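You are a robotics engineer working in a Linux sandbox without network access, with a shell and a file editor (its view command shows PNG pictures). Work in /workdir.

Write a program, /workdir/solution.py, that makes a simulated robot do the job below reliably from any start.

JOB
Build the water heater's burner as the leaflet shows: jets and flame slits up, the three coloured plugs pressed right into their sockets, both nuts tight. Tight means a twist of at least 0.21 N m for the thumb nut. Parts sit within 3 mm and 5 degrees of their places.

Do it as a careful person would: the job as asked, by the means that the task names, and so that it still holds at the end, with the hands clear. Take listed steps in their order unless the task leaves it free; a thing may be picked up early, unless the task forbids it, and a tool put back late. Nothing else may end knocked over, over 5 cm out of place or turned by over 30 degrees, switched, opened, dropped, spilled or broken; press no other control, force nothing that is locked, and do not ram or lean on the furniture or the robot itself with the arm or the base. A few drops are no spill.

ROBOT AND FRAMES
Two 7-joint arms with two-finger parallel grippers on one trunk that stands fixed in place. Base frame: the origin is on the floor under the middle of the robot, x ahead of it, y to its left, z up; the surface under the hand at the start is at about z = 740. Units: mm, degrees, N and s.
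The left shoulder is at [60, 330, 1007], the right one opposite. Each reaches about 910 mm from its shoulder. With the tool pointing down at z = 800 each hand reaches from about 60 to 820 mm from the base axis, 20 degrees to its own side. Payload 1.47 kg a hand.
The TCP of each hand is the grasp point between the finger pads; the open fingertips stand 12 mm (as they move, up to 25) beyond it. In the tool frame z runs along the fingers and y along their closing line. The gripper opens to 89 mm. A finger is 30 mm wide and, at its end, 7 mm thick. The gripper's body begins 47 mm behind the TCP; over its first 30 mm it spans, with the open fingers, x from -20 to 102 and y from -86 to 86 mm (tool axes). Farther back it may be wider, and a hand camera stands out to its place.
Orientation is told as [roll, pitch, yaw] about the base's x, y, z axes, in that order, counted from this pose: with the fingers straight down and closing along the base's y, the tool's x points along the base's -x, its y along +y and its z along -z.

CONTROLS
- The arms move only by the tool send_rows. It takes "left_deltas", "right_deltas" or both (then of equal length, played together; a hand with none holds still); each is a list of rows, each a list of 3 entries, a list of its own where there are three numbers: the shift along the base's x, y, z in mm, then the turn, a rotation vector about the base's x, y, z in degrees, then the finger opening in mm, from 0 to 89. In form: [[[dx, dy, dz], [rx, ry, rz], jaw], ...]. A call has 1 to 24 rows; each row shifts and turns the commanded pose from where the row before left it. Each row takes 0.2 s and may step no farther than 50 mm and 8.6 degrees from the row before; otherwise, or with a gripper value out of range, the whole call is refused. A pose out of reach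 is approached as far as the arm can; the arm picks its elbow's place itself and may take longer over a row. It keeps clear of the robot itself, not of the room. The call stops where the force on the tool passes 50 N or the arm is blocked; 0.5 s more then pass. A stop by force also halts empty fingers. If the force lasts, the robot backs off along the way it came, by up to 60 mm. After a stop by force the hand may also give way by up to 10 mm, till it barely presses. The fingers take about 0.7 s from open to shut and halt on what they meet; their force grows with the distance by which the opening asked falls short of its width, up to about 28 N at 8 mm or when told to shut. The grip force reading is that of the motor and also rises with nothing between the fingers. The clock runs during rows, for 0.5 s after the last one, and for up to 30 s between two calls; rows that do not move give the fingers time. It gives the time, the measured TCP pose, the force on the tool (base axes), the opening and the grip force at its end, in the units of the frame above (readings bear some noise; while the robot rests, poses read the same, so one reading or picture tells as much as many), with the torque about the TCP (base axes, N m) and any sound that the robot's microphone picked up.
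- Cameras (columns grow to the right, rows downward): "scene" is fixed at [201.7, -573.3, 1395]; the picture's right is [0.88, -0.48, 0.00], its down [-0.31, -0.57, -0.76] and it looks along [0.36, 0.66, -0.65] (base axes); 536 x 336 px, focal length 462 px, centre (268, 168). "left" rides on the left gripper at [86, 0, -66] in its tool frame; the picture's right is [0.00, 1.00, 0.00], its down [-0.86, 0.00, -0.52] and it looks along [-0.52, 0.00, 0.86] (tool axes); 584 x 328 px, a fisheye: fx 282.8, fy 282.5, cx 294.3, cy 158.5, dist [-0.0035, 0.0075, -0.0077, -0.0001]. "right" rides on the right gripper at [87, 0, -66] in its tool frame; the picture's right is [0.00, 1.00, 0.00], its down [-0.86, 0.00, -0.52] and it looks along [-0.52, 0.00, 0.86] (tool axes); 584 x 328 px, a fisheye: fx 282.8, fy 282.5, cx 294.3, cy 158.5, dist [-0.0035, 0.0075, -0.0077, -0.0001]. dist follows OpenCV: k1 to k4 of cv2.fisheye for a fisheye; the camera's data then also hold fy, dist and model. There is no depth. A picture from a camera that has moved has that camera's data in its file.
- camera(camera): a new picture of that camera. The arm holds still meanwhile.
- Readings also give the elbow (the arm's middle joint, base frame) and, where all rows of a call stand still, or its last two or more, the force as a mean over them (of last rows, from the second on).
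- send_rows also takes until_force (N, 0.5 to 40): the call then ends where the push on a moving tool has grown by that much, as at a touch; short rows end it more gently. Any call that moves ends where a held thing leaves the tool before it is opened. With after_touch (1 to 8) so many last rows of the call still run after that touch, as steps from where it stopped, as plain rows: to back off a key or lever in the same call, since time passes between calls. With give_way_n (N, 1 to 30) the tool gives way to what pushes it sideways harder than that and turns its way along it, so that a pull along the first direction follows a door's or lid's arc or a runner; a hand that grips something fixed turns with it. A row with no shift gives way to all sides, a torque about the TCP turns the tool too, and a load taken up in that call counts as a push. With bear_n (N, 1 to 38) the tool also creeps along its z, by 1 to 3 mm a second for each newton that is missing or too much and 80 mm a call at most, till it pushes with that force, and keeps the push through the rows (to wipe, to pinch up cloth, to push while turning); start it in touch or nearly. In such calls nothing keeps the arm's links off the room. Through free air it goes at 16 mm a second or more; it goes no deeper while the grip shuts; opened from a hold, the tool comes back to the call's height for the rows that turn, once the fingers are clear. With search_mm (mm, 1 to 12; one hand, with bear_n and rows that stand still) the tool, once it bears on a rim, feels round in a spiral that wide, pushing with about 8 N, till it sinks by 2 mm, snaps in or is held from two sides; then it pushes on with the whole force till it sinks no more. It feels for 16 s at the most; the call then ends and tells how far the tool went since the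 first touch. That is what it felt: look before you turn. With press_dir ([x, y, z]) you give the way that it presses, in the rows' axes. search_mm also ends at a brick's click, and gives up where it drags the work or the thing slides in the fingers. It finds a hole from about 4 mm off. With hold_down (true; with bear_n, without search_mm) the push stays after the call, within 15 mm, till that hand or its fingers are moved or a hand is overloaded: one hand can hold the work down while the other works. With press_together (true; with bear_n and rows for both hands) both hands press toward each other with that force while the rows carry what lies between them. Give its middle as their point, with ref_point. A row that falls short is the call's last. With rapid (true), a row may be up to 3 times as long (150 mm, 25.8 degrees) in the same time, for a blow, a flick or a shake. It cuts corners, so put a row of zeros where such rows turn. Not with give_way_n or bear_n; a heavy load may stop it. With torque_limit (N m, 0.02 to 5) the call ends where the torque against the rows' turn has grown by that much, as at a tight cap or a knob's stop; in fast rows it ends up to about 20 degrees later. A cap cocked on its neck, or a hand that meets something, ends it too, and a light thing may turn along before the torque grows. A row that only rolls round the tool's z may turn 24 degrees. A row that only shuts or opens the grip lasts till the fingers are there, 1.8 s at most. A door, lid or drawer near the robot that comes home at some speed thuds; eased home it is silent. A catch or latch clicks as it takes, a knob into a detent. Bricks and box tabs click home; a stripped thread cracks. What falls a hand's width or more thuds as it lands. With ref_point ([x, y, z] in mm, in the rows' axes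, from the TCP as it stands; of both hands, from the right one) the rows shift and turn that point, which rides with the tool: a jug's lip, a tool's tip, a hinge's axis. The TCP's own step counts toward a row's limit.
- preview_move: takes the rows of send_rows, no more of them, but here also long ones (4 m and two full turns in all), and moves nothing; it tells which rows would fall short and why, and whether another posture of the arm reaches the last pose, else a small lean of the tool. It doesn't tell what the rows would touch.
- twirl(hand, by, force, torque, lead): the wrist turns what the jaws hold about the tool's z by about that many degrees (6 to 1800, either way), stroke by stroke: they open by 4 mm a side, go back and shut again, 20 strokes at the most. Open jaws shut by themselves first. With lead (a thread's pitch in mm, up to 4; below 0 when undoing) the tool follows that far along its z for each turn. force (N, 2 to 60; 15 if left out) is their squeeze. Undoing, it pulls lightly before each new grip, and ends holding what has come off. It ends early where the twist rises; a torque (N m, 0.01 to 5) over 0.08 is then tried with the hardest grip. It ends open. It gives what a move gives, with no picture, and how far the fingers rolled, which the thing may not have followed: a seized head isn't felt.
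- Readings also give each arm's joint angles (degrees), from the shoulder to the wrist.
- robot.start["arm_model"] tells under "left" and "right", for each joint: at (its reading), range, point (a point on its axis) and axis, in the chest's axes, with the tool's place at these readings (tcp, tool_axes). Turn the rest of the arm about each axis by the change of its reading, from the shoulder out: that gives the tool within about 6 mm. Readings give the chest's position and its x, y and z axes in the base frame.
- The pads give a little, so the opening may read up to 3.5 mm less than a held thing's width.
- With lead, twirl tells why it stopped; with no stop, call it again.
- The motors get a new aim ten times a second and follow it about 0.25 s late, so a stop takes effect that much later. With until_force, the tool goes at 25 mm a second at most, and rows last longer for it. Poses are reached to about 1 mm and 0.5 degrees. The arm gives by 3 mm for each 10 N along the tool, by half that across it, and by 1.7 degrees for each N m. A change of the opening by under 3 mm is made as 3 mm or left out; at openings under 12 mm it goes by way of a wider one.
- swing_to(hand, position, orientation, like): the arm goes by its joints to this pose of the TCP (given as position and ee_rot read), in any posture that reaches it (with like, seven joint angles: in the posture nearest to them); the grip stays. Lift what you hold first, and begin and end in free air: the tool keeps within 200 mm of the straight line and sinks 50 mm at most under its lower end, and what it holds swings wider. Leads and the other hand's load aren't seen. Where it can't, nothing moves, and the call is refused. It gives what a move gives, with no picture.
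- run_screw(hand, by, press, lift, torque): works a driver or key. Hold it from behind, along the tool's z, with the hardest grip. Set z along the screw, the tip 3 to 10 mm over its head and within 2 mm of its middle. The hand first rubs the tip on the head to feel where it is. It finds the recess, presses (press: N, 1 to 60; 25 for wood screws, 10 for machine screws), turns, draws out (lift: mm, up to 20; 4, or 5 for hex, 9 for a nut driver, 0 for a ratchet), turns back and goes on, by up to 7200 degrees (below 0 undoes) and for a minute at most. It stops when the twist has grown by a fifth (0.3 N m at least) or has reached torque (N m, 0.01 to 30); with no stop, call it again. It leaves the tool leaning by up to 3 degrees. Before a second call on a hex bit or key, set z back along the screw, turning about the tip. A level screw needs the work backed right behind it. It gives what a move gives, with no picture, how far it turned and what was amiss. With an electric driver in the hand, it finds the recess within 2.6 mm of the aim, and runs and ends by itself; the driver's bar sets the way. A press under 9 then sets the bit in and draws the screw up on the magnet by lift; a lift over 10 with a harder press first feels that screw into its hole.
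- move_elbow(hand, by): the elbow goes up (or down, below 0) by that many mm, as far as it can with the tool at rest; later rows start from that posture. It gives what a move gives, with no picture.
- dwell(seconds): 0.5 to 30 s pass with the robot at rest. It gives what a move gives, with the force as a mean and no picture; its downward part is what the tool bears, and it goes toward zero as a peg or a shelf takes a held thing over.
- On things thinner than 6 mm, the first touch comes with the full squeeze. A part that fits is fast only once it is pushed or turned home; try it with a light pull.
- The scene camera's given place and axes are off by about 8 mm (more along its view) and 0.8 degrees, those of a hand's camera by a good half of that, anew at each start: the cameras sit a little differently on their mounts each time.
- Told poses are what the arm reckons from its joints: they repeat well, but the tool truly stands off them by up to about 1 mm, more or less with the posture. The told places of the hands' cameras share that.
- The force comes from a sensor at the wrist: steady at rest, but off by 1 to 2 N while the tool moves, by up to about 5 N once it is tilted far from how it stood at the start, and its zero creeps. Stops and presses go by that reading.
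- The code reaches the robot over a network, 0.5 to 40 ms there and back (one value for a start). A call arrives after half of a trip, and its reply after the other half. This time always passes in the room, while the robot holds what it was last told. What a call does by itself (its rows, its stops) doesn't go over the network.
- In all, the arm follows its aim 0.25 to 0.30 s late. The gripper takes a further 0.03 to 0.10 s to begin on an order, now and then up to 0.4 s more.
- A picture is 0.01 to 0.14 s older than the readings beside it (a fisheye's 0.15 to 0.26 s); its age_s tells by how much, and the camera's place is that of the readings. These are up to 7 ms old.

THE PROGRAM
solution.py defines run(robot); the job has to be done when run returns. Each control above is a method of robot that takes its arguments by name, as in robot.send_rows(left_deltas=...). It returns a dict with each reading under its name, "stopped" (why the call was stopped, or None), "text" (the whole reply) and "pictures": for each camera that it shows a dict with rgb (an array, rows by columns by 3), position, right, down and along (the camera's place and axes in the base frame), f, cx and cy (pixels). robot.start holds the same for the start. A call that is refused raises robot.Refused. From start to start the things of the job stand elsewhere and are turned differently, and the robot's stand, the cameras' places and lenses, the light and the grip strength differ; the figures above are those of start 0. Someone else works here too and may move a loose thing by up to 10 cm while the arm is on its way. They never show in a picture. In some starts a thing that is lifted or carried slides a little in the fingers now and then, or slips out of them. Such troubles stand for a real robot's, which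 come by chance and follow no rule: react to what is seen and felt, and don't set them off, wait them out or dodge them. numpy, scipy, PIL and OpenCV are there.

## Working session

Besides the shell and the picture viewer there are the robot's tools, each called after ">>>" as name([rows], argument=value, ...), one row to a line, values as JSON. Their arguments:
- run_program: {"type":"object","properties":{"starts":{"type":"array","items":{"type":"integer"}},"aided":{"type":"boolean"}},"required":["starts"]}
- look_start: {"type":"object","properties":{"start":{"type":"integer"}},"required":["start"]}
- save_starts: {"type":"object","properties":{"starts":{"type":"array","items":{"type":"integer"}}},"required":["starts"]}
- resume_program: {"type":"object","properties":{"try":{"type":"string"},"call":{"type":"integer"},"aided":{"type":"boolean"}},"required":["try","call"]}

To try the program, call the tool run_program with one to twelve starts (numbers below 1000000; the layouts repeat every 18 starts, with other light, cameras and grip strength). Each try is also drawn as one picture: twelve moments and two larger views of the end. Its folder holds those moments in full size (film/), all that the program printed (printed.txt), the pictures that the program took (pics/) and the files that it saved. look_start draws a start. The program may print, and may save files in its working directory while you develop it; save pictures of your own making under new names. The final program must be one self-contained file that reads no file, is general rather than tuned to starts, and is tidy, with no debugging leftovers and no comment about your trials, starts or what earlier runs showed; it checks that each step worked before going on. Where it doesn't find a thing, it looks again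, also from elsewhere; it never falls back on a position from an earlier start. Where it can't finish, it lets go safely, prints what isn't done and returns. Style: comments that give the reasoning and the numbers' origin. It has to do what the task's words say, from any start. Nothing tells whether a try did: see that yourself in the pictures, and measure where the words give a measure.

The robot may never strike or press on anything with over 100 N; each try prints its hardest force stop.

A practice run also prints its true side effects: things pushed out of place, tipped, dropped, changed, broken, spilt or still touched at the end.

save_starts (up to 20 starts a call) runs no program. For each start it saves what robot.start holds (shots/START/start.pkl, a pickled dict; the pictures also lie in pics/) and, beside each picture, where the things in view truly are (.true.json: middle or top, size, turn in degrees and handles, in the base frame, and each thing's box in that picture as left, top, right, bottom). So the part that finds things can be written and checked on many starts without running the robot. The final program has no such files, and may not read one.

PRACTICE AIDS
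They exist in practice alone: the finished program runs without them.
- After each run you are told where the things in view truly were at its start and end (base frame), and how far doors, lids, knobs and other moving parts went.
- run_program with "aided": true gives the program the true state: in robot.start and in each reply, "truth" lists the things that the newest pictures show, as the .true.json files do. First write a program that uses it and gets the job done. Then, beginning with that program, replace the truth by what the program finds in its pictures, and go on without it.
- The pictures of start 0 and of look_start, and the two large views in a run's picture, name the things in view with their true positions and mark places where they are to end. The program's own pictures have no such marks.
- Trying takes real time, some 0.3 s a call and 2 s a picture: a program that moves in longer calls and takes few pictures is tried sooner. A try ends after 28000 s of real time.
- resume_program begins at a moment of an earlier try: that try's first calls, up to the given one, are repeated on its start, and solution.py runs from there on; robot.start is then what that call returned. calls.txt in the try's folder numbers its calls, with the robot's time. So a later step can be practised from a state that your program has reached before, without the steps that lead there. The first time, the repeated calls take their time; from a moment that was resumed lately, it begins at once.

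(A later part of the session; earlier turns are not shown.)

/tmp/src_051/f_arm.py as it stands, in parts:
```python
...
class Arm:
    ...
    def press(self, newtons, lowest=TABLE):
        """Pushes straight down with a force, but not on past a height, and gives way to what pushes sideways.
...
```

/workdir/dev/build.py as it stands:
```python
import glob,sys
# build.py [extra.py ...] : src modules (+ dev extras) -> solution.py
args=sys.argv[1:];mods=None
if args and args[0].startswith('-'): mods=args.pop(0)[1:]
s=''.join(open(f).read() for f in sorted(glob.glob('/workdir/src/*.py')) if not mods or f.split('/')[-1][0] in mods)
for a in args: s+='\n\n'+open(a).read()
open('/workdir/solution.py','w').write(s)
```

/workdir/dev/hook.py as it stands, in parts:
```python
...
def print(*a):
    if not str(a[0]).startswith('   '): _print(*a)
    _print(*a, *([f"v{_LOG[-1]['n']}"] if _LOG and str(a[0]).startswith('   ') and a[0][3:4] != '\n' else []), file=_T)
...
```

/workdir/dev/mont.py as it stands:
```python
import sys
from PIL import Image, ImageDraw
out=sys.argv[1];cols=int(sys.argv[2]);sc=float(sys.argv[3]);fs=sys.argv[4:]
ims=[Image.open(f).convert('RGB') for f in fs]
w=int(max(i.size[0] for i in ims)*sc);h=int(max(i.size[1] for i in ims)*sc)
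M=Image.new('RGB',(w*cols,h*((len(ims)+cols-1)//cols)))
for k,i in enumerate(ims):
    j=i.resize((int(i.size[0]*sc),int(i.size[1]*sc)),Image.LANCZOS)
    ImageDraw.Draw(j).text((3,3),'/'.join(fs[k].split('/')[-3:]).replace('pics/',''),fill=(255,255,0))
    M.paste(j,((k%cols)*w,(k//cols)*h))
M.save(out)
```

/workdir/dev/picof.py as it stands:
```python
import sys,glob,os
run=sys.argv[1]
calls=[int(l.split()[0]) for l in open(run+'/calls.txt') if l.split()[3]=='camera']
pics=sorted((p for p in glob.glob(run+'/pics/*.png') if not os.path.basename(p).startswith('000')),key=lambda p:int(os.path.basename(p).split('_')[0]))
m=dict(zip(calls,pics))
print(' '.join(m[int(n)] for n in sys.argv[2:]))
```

```bash
cd /workdir; python3 dev/mont.py /tmp/m.png 3 0.9 $(python3 dev/picof.py runs/051_start3033 342 345 351 355 367 370 376 381 385); for n in 355 376 385; do f=$(python3 dev/picof.py runs/051_start3033 $n); cat ${f%.png}.json; echo; done
```

```text
{"position": [500.5, 57.4, 868.6], "right": [0.8622, -0.5065, 0.0005], "down": [-0.3804, -0.6468, 0.661], "along": [-0.3345, -0.5702, -0.7503], "f": 282.8, "cx": 294.3, "cy": 158.5, "fy": 282.5, "dist": [-0.0035, 0.0075, -0.0077, -0.0001], "model": "fisheye", "age_s": 0.18}
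{"position": [449.7, -30.6, 927.4], "right": [0.8614, -0.5079, -0.0016], "down": [-0.4814, -0.8155, -0.3212], "along": [0.1618, 0.2774, -0.947], "f": 282.8, "cx": 294.3, "cy": 158.5, "fy": 282.5, "dist": [-0.0035, 0.0075, -0.0077, -0.0001], "model": "fisheye", "age_s": 0.166}
{"position": [428.5, -203.7, 829.3], "right": [-0.4969, 0.8678, 0.0025], "down": [0.2805, 0.1578, 0.9468], "along": [0.8212, 0.4712, -0.3219], "f": 282.8, "cx": 294.3, "cy": 158.5, "fy": 282.5, "dist": [-0.0035, 0.0075, -0.0077, -0.0001], "model": "fisheye", "age_s": 0.182}
```

View /tmp/m.png

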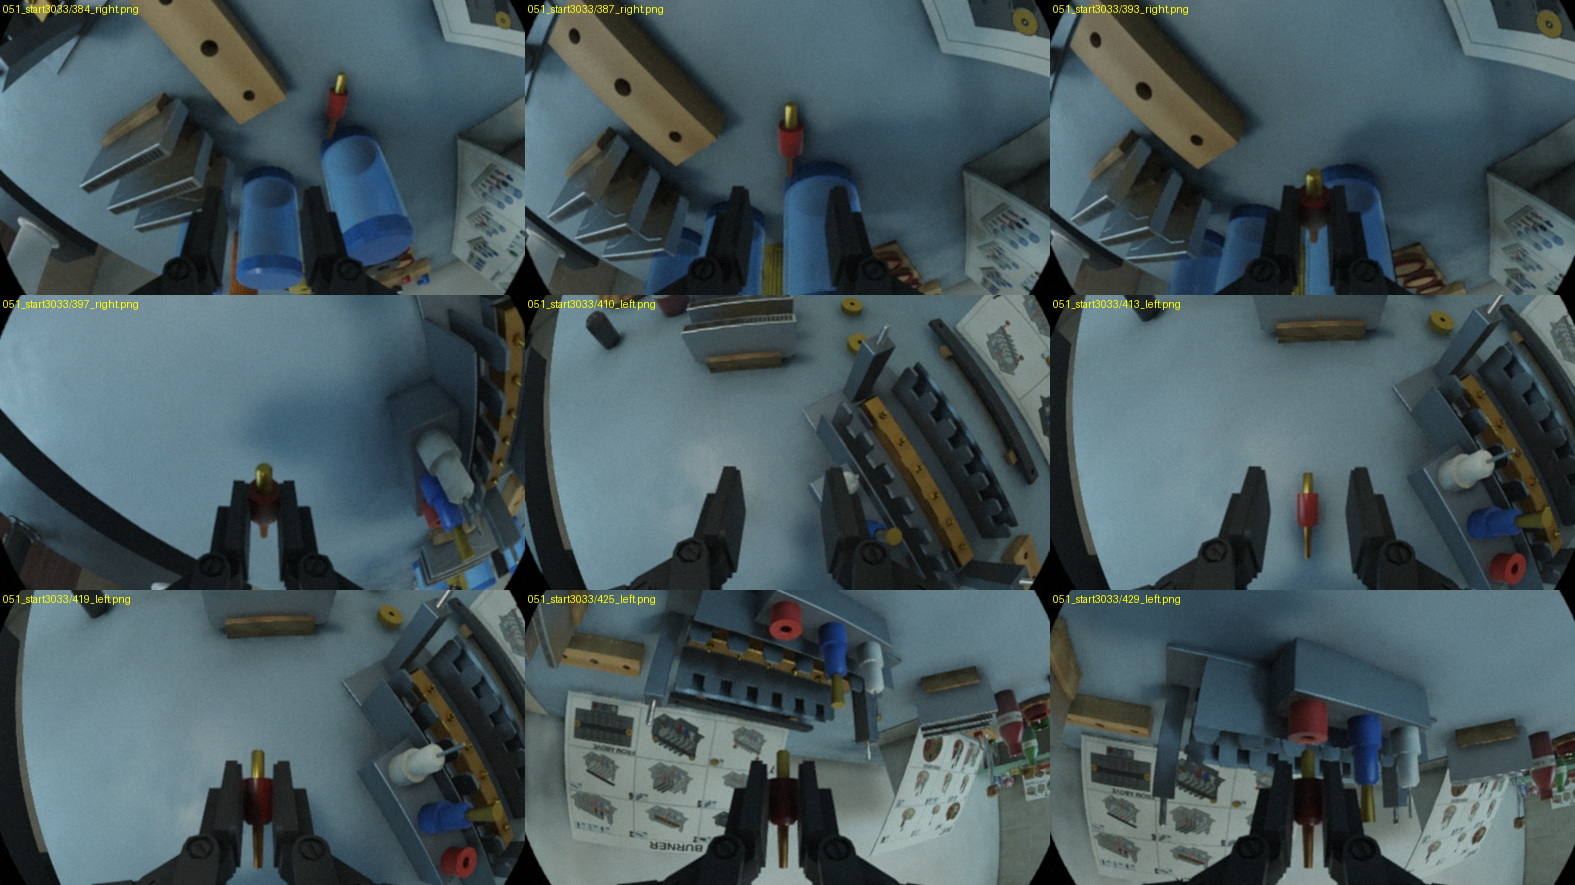

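```bash
cd /workdir; cat > /tmp/x_p.py <<'EOF'
def _run(robot):
    arm = Arm(robot, 'left'); arm.jaw = 0
    def tr(tag):
        r = robot.camera(camera='left'); t = r['truth']; t = t['things'] if isinstance(t, dict) else t
        cv2.imwrite(f'p_{tag}.png', r['pictures']['left']['rgb'][:, :, ::-1])
        print(tag, arm.tool[:3, 3], arm.force, arm.width, arm.heard, [(x['name'], x['centre']) for x in t if x['name'] in ('flame probe', 'burner frame')])
    print(arm.tool, arm.force)
    arm.unloaded = np.array([0., 0, 0])
    tr('a')
    for f in (14, 22, 30):
        arm.press(f); tr(f)
        if 'snap' in arm.heard: break
    arm.press(0); tr('z')
EOF
python3 dev/build.py dev/hook.py /tmp/x_p.py
```

```text
(no output)
```

>>> resume_program(try="051_start3033", call=390, aided=true)

```text
start 3033: the program ran to its end; ended at 704 s after 37 calls; force stops 0; side effects: bn frame is still touched; bn sensor is still touched; picture: runs/052_start3033/film.png
truly, at the start (base frame, mm): burner frame middle [605.0, -100.0, 794.0], turned -90.0 degrees; jet manifold middle [717.0, -104.0, 753.0], turned -91.0 degrees; burner bar middle [573.0, 171.0, 775.0], turned -116.0 degrees; burner bar middle [558.0, 141.0, 775.0], turned -116.0 degrees; burner bar middle [543.0, 111.0, 775.0], turned -116.0 degrees; burner bar middle [595.0, -318.0, 775.0], turned -97.0 degrees; burner bar middle [591.0, -351.0, 775.0], turned -97.0 degrees; burner bar middle [587.0, -385.0, 775.0], turned -97.0 degrees; clamp strap middle [782.0, -75.0, 756.0], turned -94.0 degrees; thumb nut middle [698.0, 120.0, 747.0], turned -55.0 degrees; thumb nut middle [664.0, 62.0, 747.0], turned -173.0 degrees; pilot nozzle middle [624.0, -257.0, 747.0], turned 175.0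 degrees; spark plug middle [799.0, -251.0, 747.0], turned -55.0 degrees; flame probe middle [784.0, -354.0, 747.0], turned 177.0 degrees; pepper pot middle [388.0, 265.0, 769.0], turned 90.0 degrees; vinegar bottle middle [498.0, 260.0, 793.0], turned -90.0 degrees
truly, at the end (base frame, mm): burner frame middle [604.0, -99.0, 794.0], turned -91.0 degrees; jet manifold middle [621.0, -100.0, 757.0], turned 90.0 degrees; burner bar middle [573.0, 171.0, 775.0], turned -116.0 degrees; burner bar middle [558.0, 141.0, 775.0], turned -116.0 degrees; burner bar middle [543.0, 111.0, 775.0], turned -116.0 degrees; burner bar middle [595.0, -318.0, 775.0], turned -97.0 degrees; burner bar middle [591.0, -351.0, 775.0], turned -97.0 degrees; burner bar middle [587.0, -385.0, 775.0], turned -97.0 degrees; clamp strap middle [782.0, -75.0, 756.0], turned -94.0 degrees; thumb nut middle [698.0, 120.0, 747.0], turned -55.0 degrees; thumb nut middle [664.0, 62.0, 747.0], turned -173.0 degrees; pilot nozzle middle [542.0, -99.0, 807.0], turned -117.0 degrees; spark plug middle [543.0, -59.0, 807.0], turned 112.0 degrees; flame probe middle [542.0, -139.0, 810.0], turned 41.0 degrees; slotted block middle [591.0, -351.0, 751.0], turned -97.0 degrees; probe block middle [698.0, -300.0, 751.0], turned -90.0 degrees
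[[  -0.7   -0.5    0.6  523.5]
 [  -0.4    0.9    0.3 -150.4]
 [  -0.6    0.    -0.8  821.2]
 [   0.     0.     0.     1. ]] [ 0.4 -0.5 -2.9]
a [ 523.5 -150.4  821.2] [ 0.4 -0.5 -2.9] 14.8  [('burner frame', [605.0, -100.0, 794.0]), ('flame probe', [544.0, -140.0, 815.0])]
14 [ 524.2 -149.8  817.3] [-1.3  0.8 11.3] 14.8  [('burner frame', [605.0, -100.0, 794.0]), ('flame probe', [544.0, -139.0, 812.0])]
22 [ 524.7 -149.2  810.1] [-2.5  0.8 20.3] 14.8  [('burner frame', [605.0, -100.0, 794.0]), ('flame probe', [544.0, -139.0, 810.0])]
30 [ 524.  -149.3  809.3] [-1.3  0.2 28. ] 14.8  [('burner frame', [605.0, -100.0, 794.0]), ('flame probe', [543.0, -139.0, 810.0])]
z [ 522.2 -148.7  809.4] [ 1.3 -1.1  3. ] 14.8  [('burner frame', [604.0, -99.0, 794.0]), ('flame probe', [542.0, -139.0, 810.0])]
real s 51
```

```bash
cd /workdir; cat runs/052_start3033/trace.txt | cut -c1-150 | head -50; sed -n '/^class Shape/,$p' src/a_geom.py; sed -n '125,206p' src/d_find.py
```

```text
[[  -0.7   -0.5    0.6  523.5]
 [  -0.4    0.9    0.3 -150.4]
 [  -0.6    0.    -0.8  821.2]
 [   0.     0.     0.     1. ]] [ 0.4 -0.5 -2.9]
a [ 523.5 -150.4  821.2] [ 0.4 -0.5 -2.9] 14.8  [('burner frame', [605.0, -100.0, 794.0]), ('flame probe', [544.0, -140.0, 815.0])]
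  #2 l send_ n4 d[ 1.4  0.7 -4.8] j0.0 {} -> p[ 524.3 -150.3  820. ] F[-3.6  1.4  3.2] T[0.09, 0.11, 0.16] w14.8 
  #3 l send_ n4 d[ 0.   0.6 -2.9] j0.0 {} -> p[ 524.2 -150.3  818.7] F[-3.2  1.4  4.5] T[0.07, 0.05, 0.13] w14.8 
  #4 l send_ n4 d[ 0.   0.6 -2.5] j0.0 {} -> p[ 524.5 -150.1  818.3] F[-4.4  1.8  7.7] T[0.14, -0.01, 0.17] w14.8 
  #5 l send_ n4 d[-0.5  0.5 -1.5] j0.0 {} -> p[ 524.5 -150.   818.2] F[-3.4  1.5  8.7] T[0.14, -0.03, 0.15] w14.8 
  #6 l send_ n4 d[-0.3  0.4 -1.3] j0.0 {} -> p[ 524.5 -150.   818.2] F[-4.   2.1 10.1] T[0.16, -0.05, 0.15] w14.8 
  #7 l send_ n4 d[-0.6  0.5 -0.9] j0.0 {} -> p[ 524.5 -149.9  818. ] F[-2.6  1.5 10.6] T[0.16, -0.13, 0.12] w14.8 
  #8 l send_ n4 d[-0.3  0.4 -0.8] j0.0 {} -> p[ 524.4 -150.   817.6] F[-3.3  1.8 11.9] T[0.2, -0.16, 0.13] w14.8 
  #9 l send_ n4 d[-0.6  0.3 -0.4] j0.0 {} -> p[ 524.2 -149.8  817.3] F[-1.3  0.8 11.3] T[0.17, -0.19, 0.1] w14.8 
14 [ 524.2 -149.8  817.3] [-1.3  0.8 11.3] 14.8  [('burner frame', [605.0, -100.0, 794.0]), ('flame probe', [544.0, -139.0, 812.0])]
  #11 l send_ n4 d[ 0.5  0.6 -3. ] j0.0 {} -> p[ 524.3 -149.6  816.7] F[-3.4  1.4 14.2] T[0.19, -0.15, 0.13] w14.8 
  #12 l send_ n4 d[-0.2  0.5 -2. ] j0.0 {} -> p[ 524.5 -149.3  815.4] F[-2.4  1.1 15. ] T[0.17, -0.2, 0.1] w14.8 
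  #13 l send_ n4 d[ 0.   0.4 -1.8] j0.0 {} -> p[ 524.6 -149.2  813.2] F[-2.3  0.9 15.5] T[0.18, -0.22, 0.1] w14.8 
  #14 l send_ n4 d[-0.   0.4 -1.7] j0.0 {} -> p[ 524.7 -149.   811.9] F[-2.7  0.2 16.3] T[0.18, -0.23, 0.09] w14.8 
  #15 l send_ n4 d[-0.2  0.2 -1.4] j0.0 {} -> p[ 524.7 -149.   811.1] F[-2.7  0.4 16.9] T[0.17, -0.22, 0.1] w14.8 
  #16 l send_ n4 d[-0.2  0.2 -1.2] j0.0 {} -> p[ 524.6 -148.9  810.6] F[-1.3 -0.4 16.9] T[0.17, -0.29, 0.05] w14.8 
  #17 l send_ n4 d[ 0.1  0.1 -1.3] j0.0 {} -> p[ 524.7 -149.1  810.1] F[-1.8  0.4 18.7] T[0.12, -0.23, 0.07] w14.8 
  #18 l send_ n4 d[-0.2  0.2 -0.8] j0.0 {} -> p[ 524.7 -149.2  810.1] F[-2.5  0.8 20.3] T[0.18, -0.23, 0.11] w14.8 
22 [ 524.7 -149.2  810.1] [-2.5  0.8 20.3] 14.8  [('burner frame', [605.0, -100.0, 794.0]), ('flame probe', [544.0, -139.0, 810.0])]
  #20 l send_ n4 d[ 0.2  0.5 -2.6] j0.0 {} -> p[ 524.7 -149.2  810. ] F[-3.8  0.8 23.1] T[0.19, -0.25, 0.11] w14.8 
  #21 l send_ n4 d[-0.3  0.3 -1.7] j0.0 {} -> p[ 524.7 -149.2  809.9] F[-4.9  2.  26.3] T[0.24, -0.23, 0.15] w14.8 
  #22 l send_ n4 d[-0.8  0.4 -0.7] j0.0 {} -> p[ 524.6 -149.2  809.8] F[-3.7  1.3 26.8] T[0.23, -0.31, 0.12] w14.8 
  #23 l send_ n4 d[-0.6  0.3 -0.7] j0.0 {} -> p[ 524.4 -149.2  809.7] F[-1.8  0.1 26. ] T[0.2, -0.34, 0.08] w14.8 
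  #24 l send_ n4 d[-0.1  0.1 -1. ] j0.0 {} -> p[ 524.4 -149.2  809.6] F[-2.2  0.7 27.6] T[0.2, -0.33, 0.09] w14.8 
  #25 l send_ n4 d[-0.3  0.2 -0.5] j0.0 {} -> p[ 524.4 -149.2  809.6] F[-2.3  0.6 27.6] T[0.2, -0.34, 0.09] w14.8 
  #26 l send_ n4 d[-0.3  0.1 -0.5] j0.0 {} -> p[ 524.4 -149.2  809.5] F[-3.1  1.2 29.2] T[0.23, -0.35, 0.1] w14.8 
  #27 l send_ n4 d[-0.6  0.2 -0. ] j0.0 {} -> p[ 524.  -149.3  809.3] F[-1.3  0.2 28. ] T[0.2, -0.38, 0.07] w14.8 
30 [ 524.  -149.3  809.3] [-1.3  0.2 28. ] 14.8  [('burner frame', [605.0, -100.0, 794.0]), ('flame probe', [543.0, -139.0, 810.0])]
  #29 l send_ n4 d[-2.5 -1.2  8. ] j0.0 {} -> p[ 523.9 -149.1  809.3] F[ 6.4 -4.5 15.4] T[0.01, -0.35, -0.09] w14.8 
  #30 l send_ n4 d[ 0.2 -1.3  4. ] j0.0 {} -> p[ 522.9 -148.9  809.3] F[ 6.2 -4.2 10.6] T[-0.06, -0.24, -0.07] w14.8 
  #31 l send_ n4 d[ 0.5 -1.1  2.7] j0.0 {} -> p[ 522.1 -148.5  809.3] F[ 4.4 -2.5  7.5] T[-0.08, -0.19, -0.04] w14.8 
  #32 l send_ n4 d[ 0.4 -0.7  1.9] j0.0 {} -> p[ 522.1 -148.5  809.3] F[ 5.5 -2.3  4.9] T[-0.1, -0.15, -0.05] w14.8 
  #33 l send_ n4 d[ 0.9 -0.5  1.1] j0.0 {} -> p[ 522.1 -148.6  809.3] F[ 4.  -1.9  4.3] T[-0.07, -0.13, -0.01] w14.8 
  #34 l send_ n4 d[ 0.6 -0.4  1. ] j0.0 {} -> p[ 522.2 -148.6  809.4] F[ 2.6 -1.3  3.7] T[-0.08, -0.1, -0.01] w14.8 
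  #35 l send_ n4 d[ 0.3 -0.3  0.9] j0.0 {} -> p[ 522.2 -148.7  809.4] F[ 3.3 -2.   2. ] T[-0.07, -0.09, 0.01] w14.8 
  #36 l send_ n4 d[ 0.6 -0.4  0.4] j0.0 {} -> p[ 522.2 -148.7  809.4] F[ 1.3 -1.1  3. ] T[-0.04, -0.06, 0.02] w14.8 
z [ 522.2 -148.7  809.4] [ 1.3 -1.1  3. ] 14.8  [('burner frame', [604.0, -99.0, 794.0]), ('flame probe', [542.0, -139.0, 810.0])]
real s 51
class Shape:
    """Solids are corner lists; marks are closed outlines on faces, each with the way that its face looks."""

    def __init__(self, solids, marks=(), step=3.0):
        self.solids = solids
        planes, edges = [], []
        for index, corners in enumerate(solids):
            hull = ConvexHull(corners)
            planes.append(np.unique(hull.equations.round(5) + 0.0, axis=0))
            for face, others in enumerate(hull.neighbors):
                for k, other in enumerate(others):
                    n1, n2 = hull.equations[[face, other], :3]
                    if face < other and n1 @ n2 < 0.999:
                        a, b = corners[np.delete(hull.simplices[face], k)]
                        edges.append((a, b, n1, n2, n1 @ n2 < 0.8, index))
        for outline, normal in marks:
            edges += [(a, b, normal, normal, True, -1) for a, b in zip(outline, np.roll(outline, 1, 0))]
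        self.planes = np.concatenate(planes)
        self.first = np.cumsum([0] + [len(p) for p in planes[:-1]])
        rows = []
        for a, b, n1, n2, sharp, index in edges:
            count = max(1, round(norm(b - a) / step))
            rows += [np.r_[a + (b - a) * (i + 0.5) / count, (b - a) / norm(b - a), n1, n2, sharp, index,
                           norm(b - a) / count] for i in range(count)]
        rows = np.array(rows)
        # Where two solids join there is no edge to be seen.
        rows = rows[((self.outside(rows[:, :3]) < 0.05).sum(1) < 2) | (rows[:, 13] < 0)]
        self.points, self.tangents, self.n1, self.n2 = (rows[:, i:i + 3] for i in (0, 3, 6, 9))
        self.sharp, self.solid, self.lengths = rows[:, 12] > 0, rows[:, 13].astype(int), rows[:, 14]
        self.corners = np.concatenate(solids)
        self.middle = (self.corners.min(0) + self.corners.max(0)) / 2
        self.first_corner = np.cumsum([0] + [len(corners) for corners in solids[:-1]])
        normals = self.planes[:, :3].round(1) * np.sign(self.planes[:, :3] @ [0.9, 0.31, 0.1])[:, None]
        self.axes = np.unique(normals + 0.0, axis=0)

    def foot(self, pose):
        """The height of the lowest point at a pose."""
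        return apply(pose, self.corners)[:, 2].min()

    def outside(self, points):
        """About how far each point is outside each solid; inside, that is below zero."""
        return np.maximum.reduceat(points @ self.planes[:, :3].T + self.planes[:, 3], self.first, 1)

    def hides(self, points, eye):
        """Which of the points the shape hides from the eye (all in the shape's own axes)."""
        height = points @ self.planes[:, :3].T + self.planes[:, 3]
        rate = (eye - points) @ self.planes[:, :3].T + 1e-9
        at = -height / rate
        enter = np.maximum.reduceat(np.where(rate < 0, at, 0), self.first, 1)
        leave = np.minimum.reduceat(np.where(rate > 0, at, 1), self.first, 1)
        return (np.maximum(enter, 0) < np.minimum(leave, 1)).any(1)

    def shown(self, eye):
        """Indices of the edge samples that the eye sees: outlines and sharp creases."""
        one = np.sum((eye - self.points) * self.n1, 1) > 0
        two = np.sum((eye - self.points) * self.n2, 1) > 0
        seen = np.flatnonzero((one != two) | (one & two & self.sharp))
        lifted = self.points[seen] + 0.2 * (self.n1[seen] + self.n2[seen])
        return seen[~self.hides(lifted, eye)]
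class Thing:
    def __init__(self, shape, pose, kind=None):
        self.shape, self.pose, self.kind = shape, pose, kind
        self.handled = False  # once a part has been gripped or has fallen, it may lie any way up
        self.trail = []  # where it was lost, and where it has been thought to lie since

    @property
    def middle(self):
        return apply(self.pose, self.shape.middle)

    @property
    def corners(self):
        return apply(self.pose, self.shape.corners)

    def footprint(self):
        return cv2.convexHull(self.corners[:, :2].astype(np.float32))

    def overlaps(self, other):
        """Whether the two would have to stand in the same place."""
        a, b = self.footprint(), other.footprint()
        return cv2.intersectConvexConvex(a, b)[0] > 0.25 * min(cv2.contourArea(a), cv2.contourArea(b))


def colour_match(kind, pose, views):
    """How well the pictures show all of a thing's colours where they should be (0 to 1)."""
    product = 1.0
    for colour, points in kind.paint.items():
        pixels = [view.project(apply(pose, points)) for view in views]
        alike = [likeness(view.tint(sample(view.rgb, at[None])[0]), colour) * view.covers(at)
                 for view, at in zip(views, pixels)]
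        product *= np.percentile(alike, 70, axis=0).mean()  # some views are blocked or dazzled
    return product ** (1 / len(kind.paint))


def find(kind, count, views, known=(), area=TOP, least=0.2):
    """Up to `count` things of a kind that are not among the known ones, the surest first."""
    tried = []
    for rest, level in kind.rests:
        spots = [(score, pose) for score, pose in likely_spots(kind, rest, level, views, area, 30 * count)
                 if not any(Thing(kind.shape, pose).overlaps(other) for other in known)]
        for score, pose in spots[:2 * count + 3]:
            close = nearest(views, pose, 5)
            pose, match = fit(kind.shape, pose, close, widths=(3, 2, 1.3, 1))
            # From afar a part on its stand is hard to tell from one on the table, and is the likelier.
            belief = score * match * colour_match(kind, pose, close) * (1.3 if kind.shape.foot(rest) > 4 else 1)
            tried.append((belief, Thing(kind.shape, pose, kind)))
    found = []
    for belief, thing in sorted(tried, key=lambda entry: -entry[0]):
        if belief > least and not any(thing.overlaps(other) for other in found):
            found.append(thing)
    return found[:count]


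def slid_along(kind, pose, views):
    """Where on its own line a long part shows its colour rather than the table's, within 100 mm of a pose."""
    (colour, points), = kind.paint.items()
    half = round(kind.shape.corners[:, 0].max())
    line = apply(pose, box(range(-half - 100, half + 101), (-4, 4), points[:1, 2])).reshape(-1, 2, 3)
    votes = 0
    for view in views:
        pixels = view.project(line)
        tint = view.tint(sample(view.rgb, pixels))
        votes = votes + np.sum(view.covers(pixels) * (likeness(tint, colour) - likeness(tint, "table")), 1)
    return pose @ shift(np.argmax(np.convolve(votes, np.ones(2 * half + 1), "valid")) - 100)


def look_closely(thing, views, others, sideways):
    """Fits a lying thing that may have rolled `sideways` or tipped a little; returns its pose and the match."""

    def fitted(pose):
        seen, match = fit(thing.shape, pose, views, (3, 3, 0.7, 0, 0, 4), others=others, widths=(4, 2, 1.3, 1))
        # Bare metal mirrors its surroundings, so colour only has a say. The height is better known than seen.
        return shift(z=(pose - seen)[2, 3]) @ seen, match * (1 + colour_match(thing.kind, seen, views)) / 2

    tipped = [thing.pose @ inv(a) @ b for (a, _), (b, _) in itertools.permutations(thing.kind.rests, 2)]
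    tipped = [pose for pose in tipped if abs(thing.shape.foot(pose) - thing.shape.foot(thing.pose)) < 1]
    across = turn(2, heading(sideways))
    best = best_of(fitted(shift(*apply(across, [x, y, 0])) @ pose)
                   for pose, x, y in itertools.product([thing.pose, *tipped], range(-12, 13, 4), (0, -4, 4)))
    if thing.kind in LONG:  # moved along its length, its edges would still match nearly as well
        return best_of([best, fitted(slid_along(thing.kind, best[0], views))])
    return best
```

```bash
cd /workdir; cat src/g_plan.py
```

```text
# ---------------------------------------------------------------------------------------------
# Planning: clearance, grasps, and ways through the air.
# ---------------------------------------------------------------------------------------------

# The hand behind the fingers, in tool axes: body, motor, camera on its bracket, and wrist.
HAND = np.array([np.r_[box((-22, 34), (-52, 52), (-47,)), box((-38, 38), (-52, 52), (-160,))],
                 box((-58, -30), (-20, 20), (-122, -82)),
                 [(x, y, z) for x, z in ((98, -63), (113, -86), (84, -102), (69, -81)) for y in (-17, 17)],
                 [(x, y, z) for x, z in ((75, -88), (84, -100), (34, -128), (34, -112)) for y in (-10, 10)],
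                 box((-40, 40), (-40, 40), (-290, -160))])
HAND_AXES = np.array([(1, 0, 0), (0, 1, 0), (0, 0, 1), (0, 1, 1), (0, -1, 1), (4, 0, 3), (-3, 0, 4), (-7, 0, 1)], float)
CUBE = box(*[(-45, 45)] * 3)  # a piece of the forearm
MARGINS = np.array([0, 0, 1, 2] * 2 + [4] * len(HAND) + [10] * 3)  # the farther from the fingertips, the less sure
ROOMY = 12.0  # more clearance than this is no better


def separation(solids, axes, way, things):
    """For each convex solid, its least distance from the things as it moves along `way`.

    Convex solids are at least as far apart as the gap between their shadows on any axis."""
    least = np.full(len(solids), 2 * ROOMY)
    ends = np.concatenate([solids, solids + way], 1)
    low, high = ends.min((0, 1)) - 2 * ROOMY, ends.max((0, 1)) + 2 * ROOMY
    for thing in things:
        corners, own = thing.corners, thing.pose[:3, :3].T
        if (corners.min(0) < high).all() and (corners.max(0) > low).all():
            crossed = np.cross(np.r_[axes[:3], [UP]][:, None], np.r_[own, axes[:3]]).reshape(-1, 3)
            tried = np.r_[axes, thing.shape.axes @ own, crossed[norm(crossed) > 0.05]]
            tried /= norm(tried)[:, None]
            a, b, first = ends @ tried.T, corners @ tried.T, thing.shape.first_corner
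            gaps = np.maximum(a.min(1)[:, None] - np.maximum.reduceat(b, first),
                              np.minimum.reduceat(b, first) - a.max(1)[:, None])
            least = np.minimum(least, gaps.max(2).min(1))
    return least


def clearance(tool, side, opening, things, way=np.zeros(3)):
    """How much room the arm has at a pose and along a way from it, and its posture (None if out of reach)."""
    reached = posture(tool, side)
    if reached is None:
        return -np.inf, None
    wrist, elbow = reached[2:]
    forearm = [CUBE @ tool[:3, :3].T + wrist + share * (elbow - wrist) for share in (0, 0.25, 0.5)]
    solids = np.r_[apply(tool, np.r_[finger_solids(opening), HAND]), forearm]
    room = solids[..., 2].min(1) - TABLE
    room[(MARGINS == 0) & (room > 0.7)] = ROOMY  # the table's height is well known: fingertips may come close
    room = np.minimum(room, separation(solids, HAND_AXES @ tool[:3, :3].T, way, things))
    return min((room - MARGINS).min(), ROOMY), reached


def pinch(width, low, top, along=0.0, yaw=0.0, pitch=0.0, roll=0.0):
    """The tool's pose for a part that lies along x on z = 0. The fingers reach down to `low`; what
    they have below `top` is centred `along` the part, counted toward the camera."""
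    tool = turn(0, roll) @ turn(1, pitch) @ DOWN
    tip = fingertip(width)
    pads = apply(tool, box(np.arange(-15, 16, 2), (0,), np.arange(tip, tip - 40, -2)))
    lift = low - pads[:, 2].min()
    x, y, _ = pads[pads[:, 2] + lift < top].mean(0)
    return turn(2, yaw) @ shift(-along - x, -y, lift) @ tool


class Grasp:
    """A way to hold a part. `tool` is the tool's pose in the part's axes as it is taken, `held` once the pads
    have squared it, and `laid` as it is laid down, which is in the rest `stage` of its STAGES.
    `fits` is whether it can be put into the burner like this."""

    def __init__(self, tool, width, cost, fits=False, held=None, laid=None, stage=0, slack=8.0):
        self.tool, self.width, self.cost, self.fits, self.stage = tool, width, cost, fits, stage
        self.held = tool if held is None else held
        self.laid = self.held if laid is None else laid
        self.opening = width + slack


def across(width, low, top, alongs, cost=0.0, rolls=(0,), slack=8.0):
    """Grasps across a long part; the first of `alongs` is the best. A roll about the part's length
    takes it by a diagonal, which reaches farther; that is undone to lay it down."""
    return [Grasp(pinch(width, low, top, along, yaw, pitch, roll), width,
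                  cost + abs(along - alongs[0]) / 20 + abs(pitch) / 12 + abs(roll) / 15, not roll,
                  pinch(width, max(low, 1.5), top, along, yaw, pitch), slack=slack)
            for along in alongs for pitch in PITCHES for yaw in (0, 180) for roll in rolls]


def plug_grasps(colour):
    """A lying plug has to be stood up, so a grasp that fits leans over its tip by 40 degrees or more;
    with the camera on the upper side it also shows the pin."""
    back = inv(PLUG_KINDS[colour].rests[0][0])
    grasps = []
    for yaw, pitch, along in itertools.product((0, 180), range(-60, 61, 10), (0, -4, 4)):
        tool = back @ shift(-2) @ pinch(2 * BODY, 1.2, 13, along, yaw, pitch)
        lean = np.degrees(np.arccos(-tool[2, 2]))  # from upright, once the plug stands
        cost = abs(along) / 4 + (abs(lean - 40) / 20 + (yaw > 0) if lean < 52 else abs(pitch) / 20)
        grasps.append(Grasp(tool, 2 * BODY, cost, lean < 52))
    return grasps


def prying_grasps(colour, count=20000):
    """For a plug in a tight place, many more grasps: a little askew on its body, on its pin or
    its tip alone, or end to end. Each reaches as deep past the plug's axis as the table allows."""
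    lying = PLUG_KINDS[colour].rests[0][0]
    pin, _, tip = (np.ptp(solid[:, 0]) for solid in PLUGS[colour].solids)
    grasps = []
    for n, (a, b, c, d, e) in enumerate(2 * qmc.Halton(5, scramble=False).random(count) - 1):
        # Width, point on the plug's axis, point on the pads, yaw, roll, shift to one finger, and cost.
        width, along, spot, yaw, roll, aside, cost = [
            (2 * BODY, 10 + 8 * a, 12 * e, 12 * d, 13 * c, 0, 1), (2 * BODY, 10 + 8 * a, 12 * e, 0, 13 * c, 1.5 * d, 1),
            (pin, -12 + a, 12 * e, 0, 13 * c, 0, 4), (tip, 40 + 3 * a, 12 * e, 0, 13 * c, 0, 3 + 6 / tip),
            (60, 15.4, 12 * e, 90, 0, 2 * d, 4)][n % 7 % 5]
        tool = (shift(*apply(lying, [0, 0, along])) @ turn(2, yaw + 180 * (n // 7 % 2)) @ turn(0, roll)
                @ turn(1, 50 * b) @ DOWN @ shift(-spot, aside, -fingertip(width)))
        bite = (apply(tool, [finger_solids(width), finger_solids(width + 6)])[..., 2].min() - 1) / -tool[2, 2]
        tool = inv(lying) @ tool @ shift(z=bite)
        body = apply(inv(tool), PLUGS[colour].solids[1])[:, 0]
        # Fingers that close on a thin end have to miss the body.
        if bite > 2.5 and (width >= 2 * BODY or max(body.min(), -body.max()) > 16):
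            grasps.append(Grasp(tool, width, cost + 20 / min(bite, 15 - abs(spot)) ** 2 + abs(b) + abs(d), slack=6))
    return grasps


def side_grasps(shape, width, top, alongs):
    """For a long part that has fallen on its side. It cannot be rolled upright with a finger under it, so a grasp
    that leans far over one end stands it on the other; the rest only take it out of a tight place."""
    back, grasps = inv(standing(shape, ON_SIDE)), []
    for along, yaw, pitch in itertools.product(alongs, (0, 180), (0, -20, 20, -40, 45, 50, 55)):
        tool = back @ pinch(width, 1.2, top, along, yaw, pitch)
        if abs(pitch) < 40:
            grasps.append(Grasp(tool, width, abs(along) / 20 + abs(pitch) / 12, stage=2))
        else:  # told from the side that makes the end under the hand the upper one
            held = turn(2, 180 * (tool[0, 2] < 0)) @ tool
            grasps.append(Grasp(tool, width, abs(along) / 20 + (pitch != 50), held=held, stage=1))
    return grasps


def nut_turns(now, then, spins, stage):
    """Grasps that turn a nut by a quarter, from one rest to another. Each corner of the fingertips just clears the
    table in one of the two; for a better hold the nut is let go 2 mm over the table."""
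    grasps = []
    for pitch, yaw in itertools.product((55, 50, 45, -35, -40), (0, 180)):
        tool = inv(now) @ pinch(28, 1, 14, 0, yaw, pitch)
        if (then @ tool)[2, 2] < 0:
            tool = shift(*then[2, :3] * (-1 - apply(then @ tool, finger_solids(28))[..., 2].min())) @ tool
            laid, cost = shift(*2 * then[2, :3]) @ tool, abs(pitch - 55) / 30
            grasps += [Grasp(turn(2, spin) @ tool, 28, cost, held=tool, laid=laid, stage=stage) for spin in spins]
    return grasps


def strap_rolls():
    """A strap on its edge is leant over by 40 degrees, twice what tips it, and sinks flat as the hand leaves."""
    tools = [(along, inv(standing(STRAP, ON_SIDE)) @ pinch(9, 12, 22, along, yaw, pitch))
             for along in (0, -45, 45, -85, 85) for yaw in (0, 180) for pitch in PITCHES]
    leant = shift(y=-11) @ turn(0, 50) @ shift(y=11)
    return [Grasp(tool, 9, 3 + abs(along) / 20, laid=leant @ tool) for along, tool in tools]


def nut_grasps():
    """Only a straight and centred grasp can turn a nut on its stud; the others move it or turn it over."""
    grasps = nut_turns(UPTURNED, ON_RIM, range(0, 360, 15), 1) + nut_turns(ON_RIM, UPRIGHT, (0,), 0)
    for pitch, along, yaw in itertools.product(PITCHES, (0, -7, 7), range(0, 360, 15)):
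        cost = abs(pitch) / 12 + abs(along) / 4
        grasps += [Grasp(pinch(28, 3, 14, along, yaw, pitch), 28, cost, cost == 0),
                   Grasp(inv(UPTURNED) @ pinch(28, 1.2, 10, along, yaw, pitch), 28, cost, stage=2)]
    for pitch, along, yaw, spin in itertools.product(PITCHES, (0, -6, 6, -11, 11), (0, 180), (0, -15, 15, -30, 30)):
        tool = inv(ON_RIM) @ shift(2) @ pinch(28, 9, 22, along, yaw, pitch)
        cost = abs(pitch) / 12 + abs(along) / 4 + abs(spin) / 15
        grasps.append(Grasp(turn(2, spin) @ tool, 28, cost, held=tool, stage=1))
    return grasps


PITCHES = (0, -15, 15, -30, 30, -45, 45)
# The rests through which a fallen part is turned upright, last first.
STAGES = {kind: [kind.rests[0][0]] + [standing(kind.shape, turned) for turned in {
    MANIFOLDS: (ON_END, ON_SIDE), BARS: (ON_END, ON_SIDE), NUTS: (ON_END, ON_HEAD)}.get(kind, ())] for kind in PARTS}
UPRIGHT, ON_RIM, UPTURNED = STAGES[NUTS]
# The manifold and the strap are taken off centre, so that the camera sees one end. Fingertips go
# 12 mm down a bar, where they still fit between two, and stay above the underside of strap and nuts.
GRASPS = {MANIFOLDS: (across(18, 6, 18, (15, 0, 30, -15, 45, -30, -45)) + across(18, 10, 18, (15, 0, 30), 1)
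                      + across(19, 8, 18, (0, 20, -20), 1, (-8, 8)) + across(24, 6, 18, (0,), 3, (-20, 20))
                      + side_grasps(MANIFOLD, 26, 17, (-15, 15, -45, 45))),
          BARS: (across(12, 42, 55, (0, 10, -10, 20, -20, 30, -30), slack=5)
                 + side_grasps(BAR, 55, 12, (0, -15, 15, -30, 30))),
          STRAPS: (across(22, 1.5, 9, (40, 20, 0)) + across(24, -0.5, 10, (0, 30, -30), 3, (-25, -18, 18, 25))
                   + strap_rolls()),
          NUTS: nut_grasps(),
          **{kind: plug_grasps(colour) for colour, kind in PLUG_KINDS.items()}}
LIFT = 50.0  # how far the hand comes and goes straight
HANDLING = 6  # the cost of laying a part down and taking it again
COST = operator.itemgetter(0)  # each option begins with its cost


def lift_way(tool):
    """The way up along which the fingers slide off a part."""
    way = UP - tool[2, 1] * tool[:3, 1]
    return LIFT * way / norm(way)


def from_above(tool):
    """Whether the hand leans by 63 degrees at most; any flatter, and its body would meet the table."""
    return tool[2, 2] < -0.45


def stance_cost(tool, side, opening, things):
    """What speaks against coming down to a pose with the fingers this far open; inf if it cannot be.
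    As a last resort the margins may be used up."""
    if not from_above(tool):
        return np.inf
    way = lift_way(tool)
    room, reached = clearance(tool, side, opening, things, way)
    lifted = posture(shift(*way) @ tool, side) if room > -2 else None
    if lifted is None:
        return np.inf
    return 8 / max(room, 1) + 6 * max(1 - room, 0) + (reached[0] + lifted[0]) / 2


def view_cost(tool, side, opening, things):
    """What speaks against stopping at a pose for a picture."""
    room, reached = clearance(tool, side, opening, things)
    return ROOMY - room + reached[0] if reached else np.inf


def options(grasps, poses, things, misses):
    """All (cost, side, grasp, pose) with which a part at one of the poses can be held, the best first.
    `misses` are the (side, tool) that have gone wrong; whatever is like one of them costs more."""

    def cost(side, grasp, tool):
        alike = sum(side == hand and max(gap(tool, missed)) < 30 for hand, missed in misses)
        return grasp.cost + 3 * alike + stance_cost(tool, side, grasp.opening, things)

    tried = ((cost(side, grasp, pose @ grasp.tool), side, grasp, pose)
             for grasp, pose, side in itertools.product(grasps, poses, SIDES))
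    return sorted((option for option in tried if option[0] < np.inf), key=COST)


def ways_to_take(thing, things, misses):
    """The options for taking a part from where it lies."""
    grasps = GRASPS[thing.kind]
    picks = options(grasps, [thing.pose], things, misses)
    if thing.kind.name in SOCKETS and (not picks or picks[0][0] > 5):
        return options(grasps + prying_grasps(thing.kind.name), [thing.pose], things, misses)
    return picks


def plan_drag(thing, things):
    """How to draw a part out of a tight place with the shut fingertips on top of it: (side, tool, way), or None."""

    def room(offset, way):
        return separation((thing.corners + offset)[None], thing.pose[:3, :3].T, way, things)[0]

    def cost(tool, side, way):
        return sum(stance_cost(shift(*at) @ tool, side, 0, things) for at in (still, way))

    still, top = np.zeros(3), shift(*thing.middle[:2], thing.corners[:, 2].max())
    tools = [(abs(lean) / 10, top @ turn(2, yaw) @ turn(axis, lean) @ DOWN @ shift(z=-fingertip(0)))
             for yaw in range(0, 360, 30) for axis, lean in [(0, 0), (0, -20), (0, 20), (1, -20), (1, 20)]]
    ways = [length * turn(2, angle)[:3, 0] for length in (15, 25, 40, 60, 85) for angle in range(0, 360, 15)]
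    ways = [way for way in ways if room(still, way) > min(room(still, still), 0) - 1]
    for way in sorted(ways, key=lambda way: norm(way) / 40 - room(way, still))[:20]:
        tried = ((own + cost(tool, side, way), side, tool) for own, tool in tools for side in SIDES)
        least, side, tool = min(tried, key=COST)
        if least < np.inf:
            return side, tool, way
    return None


def free_spots(thing, rest, things):
    """Poses in which a part can be laid down in a rest, in the open: the roomiest and nearest first."""
    solid = np.zeros(COLUMNS.shape[:2], np.uint8)
    for other in things:
        for corners in other.shape.solids:
            cells = ((apply(other.pose, corners)[:, 1::-1] - MAPPED[0, ::-1]) / GRID).astype(np.int32)
            cv2.fillConvexPoly(solid, cv2.convexHull(cells), 1)
    room = GRID * cv2.distanceTransform(1 - solid, cv2.DIST_L2, 5)
    spots = []
    for x, y, yaw in itertools.product(range(360, 741, 30), range(-330, 331, 30), range(0, 360, 30)):
        pose = shift(x, y, TABLE) @ turn(2, yaw) @ rest
        cells = ((apply(pose, thing.shape.points[::5])[:, :2] - MAPPED[0]) / GRID).astype(int)
        if cells[:, 0].min() > 5 and room[tuple(cells.T)].min() > 15:
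            spots.append((min(room[tuple(cells.T)].min(), 60) - gap(pose, thing.pose)[0] / 25, pose))
    return [pose for _, pose in sorted(spots, key=lambda spot: -spot[0])]


def plan_move(thing, targets, things, misses):
    """How to take a part toward one of its target poses: (side, grasp, where to put it, whether that is a target),
    or None. Where no one grasp suits both ends, it is first laid down somewhere handier, or turned."""
    grasps, picks = GRASPS[thing.kind], ways_to_take(thing, things, misses)
    places = options([grasp for grasp in grasps if grasp.fits], targets, things, misses)
    direct = [(cost + more, side, grasp, target, True) for cost, side, grasp, _ in picks
              for more, other_side, other, target in places if other is grasp and other_side == side]
    best = min(direct, key=COST, default=(np.inf,))
    for stage, rest in enumerate(STAGES[thing.kind] if places else ()):
        takes = [pick for pick in picks if pick[2].stage == stage][:4]
        # What it costs from that rest on, for each hand and grasp that gets the part any further.
        onward = {(side, grasp): places[0][0] + grasp.cost + HANDLING * (grasp.stage + 1.5)
                  for grasp in grasps if grasp.stage < stage for side in SIDES}
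        onward.update({(side, grasp): cost for cost, side, grasp, _ in places[::-1]})
        onward = [(cost, side, grasp) for (side, grasp), cost in onward.items() if from_above(rest @ grasp.tool)]
        onward = sorted(onward, key=COST)[:6 + 6 * stage]
        if takes and onward and takes[0][0] + HANDLING + onward[0][0] < best[0]:
            for spot in free_spots(thing, rest, things)[:450:1 if stage else 3]:
                first, side, grasp = min(((cost + stance_cost(spot @ way.laid, hand, way.opening, things), hand, way)
                                          for cost, hand, way, _ in takes), key=COST)
                if first + HANDLING + onward[0][0] < best[0]:
                    again = min(cost + stance_cost(spot @ way.tool, hand, way.opening, things)
                                for cost, hand, way in onward)
                    best = min(best, (first + HANDLING + again, side, grasp, spot, False), key=COST)
    return best[1:] if best[0] < np.inf else None


def passable(poses, side, opening, things, load, least):
    """Whether the arm can follow the poses, with room for itself and its load (corners in tool axes)."""
    last = None
    for pose, following in zip(poses, poses[1:] + poses[-1:]):
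        way = following[:3, 3] - pose[:3, 3]
        room, reached = clearance(pose, side, opening, things, way)
        if room < least or (last and abs(reached[1] - last[1]) > 60):
            return False
        if load is not None and separation(apply(pose, load)[None], pose[:3, :3].T, way, things)[0] < 2 * least:
            return False
        last = reached
    return True


def plan_way(start, goal, side, opening, things, load=None):
    """Poses from start to goal: up, across and down, as low as is roomy. Where the far reach or a
    leaflet is in the way, the hand draws back toward the middle of its reach as it rises."""
    middle = np.array([450.0, 150.0 * side, 0.0])
    lowest = max(min(start[2, 3], goal[2, 3]), TABLE + 110)  # above the bars, wherever they have been put

    def leaving(pose, height, share):
        rise = max(height - pose[2, 3], 0)
        straight = next((z for z in np.arange(rise, 0, -15) if posture(shift(z=z + 10) @ pose, side)), 0)
        return [pose, shift(z=straight) @ pose, shift(*share * (middle - pose[:3, 3])[:2], rise) @ pose]

    def legs(corners):
        return [pose for a, b in zip(corners, corners[1:]) if max(gap(a, b)) > 0.1 for pose in line(a, b, side)]

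    detours = itertools.product(range(0, 241, 30), (0, 0.15, 0.3, 0.6, 1))
    for rise, share in sorted(detours, key=lambda detour: detour[0] + 200 * detour[1]):
        out, back = (leaving(pose, lowest + rise, share) for pose in (start, goal))
        if (passable(out, side, opening, things, load, -1) and passable(back, side, opening, things, load, -1)
                and passable([out[2]] + legs([out[2], back[2]]), side, opening, things, load, 7)):
            return legs(out + back[::-1])
    return None
```

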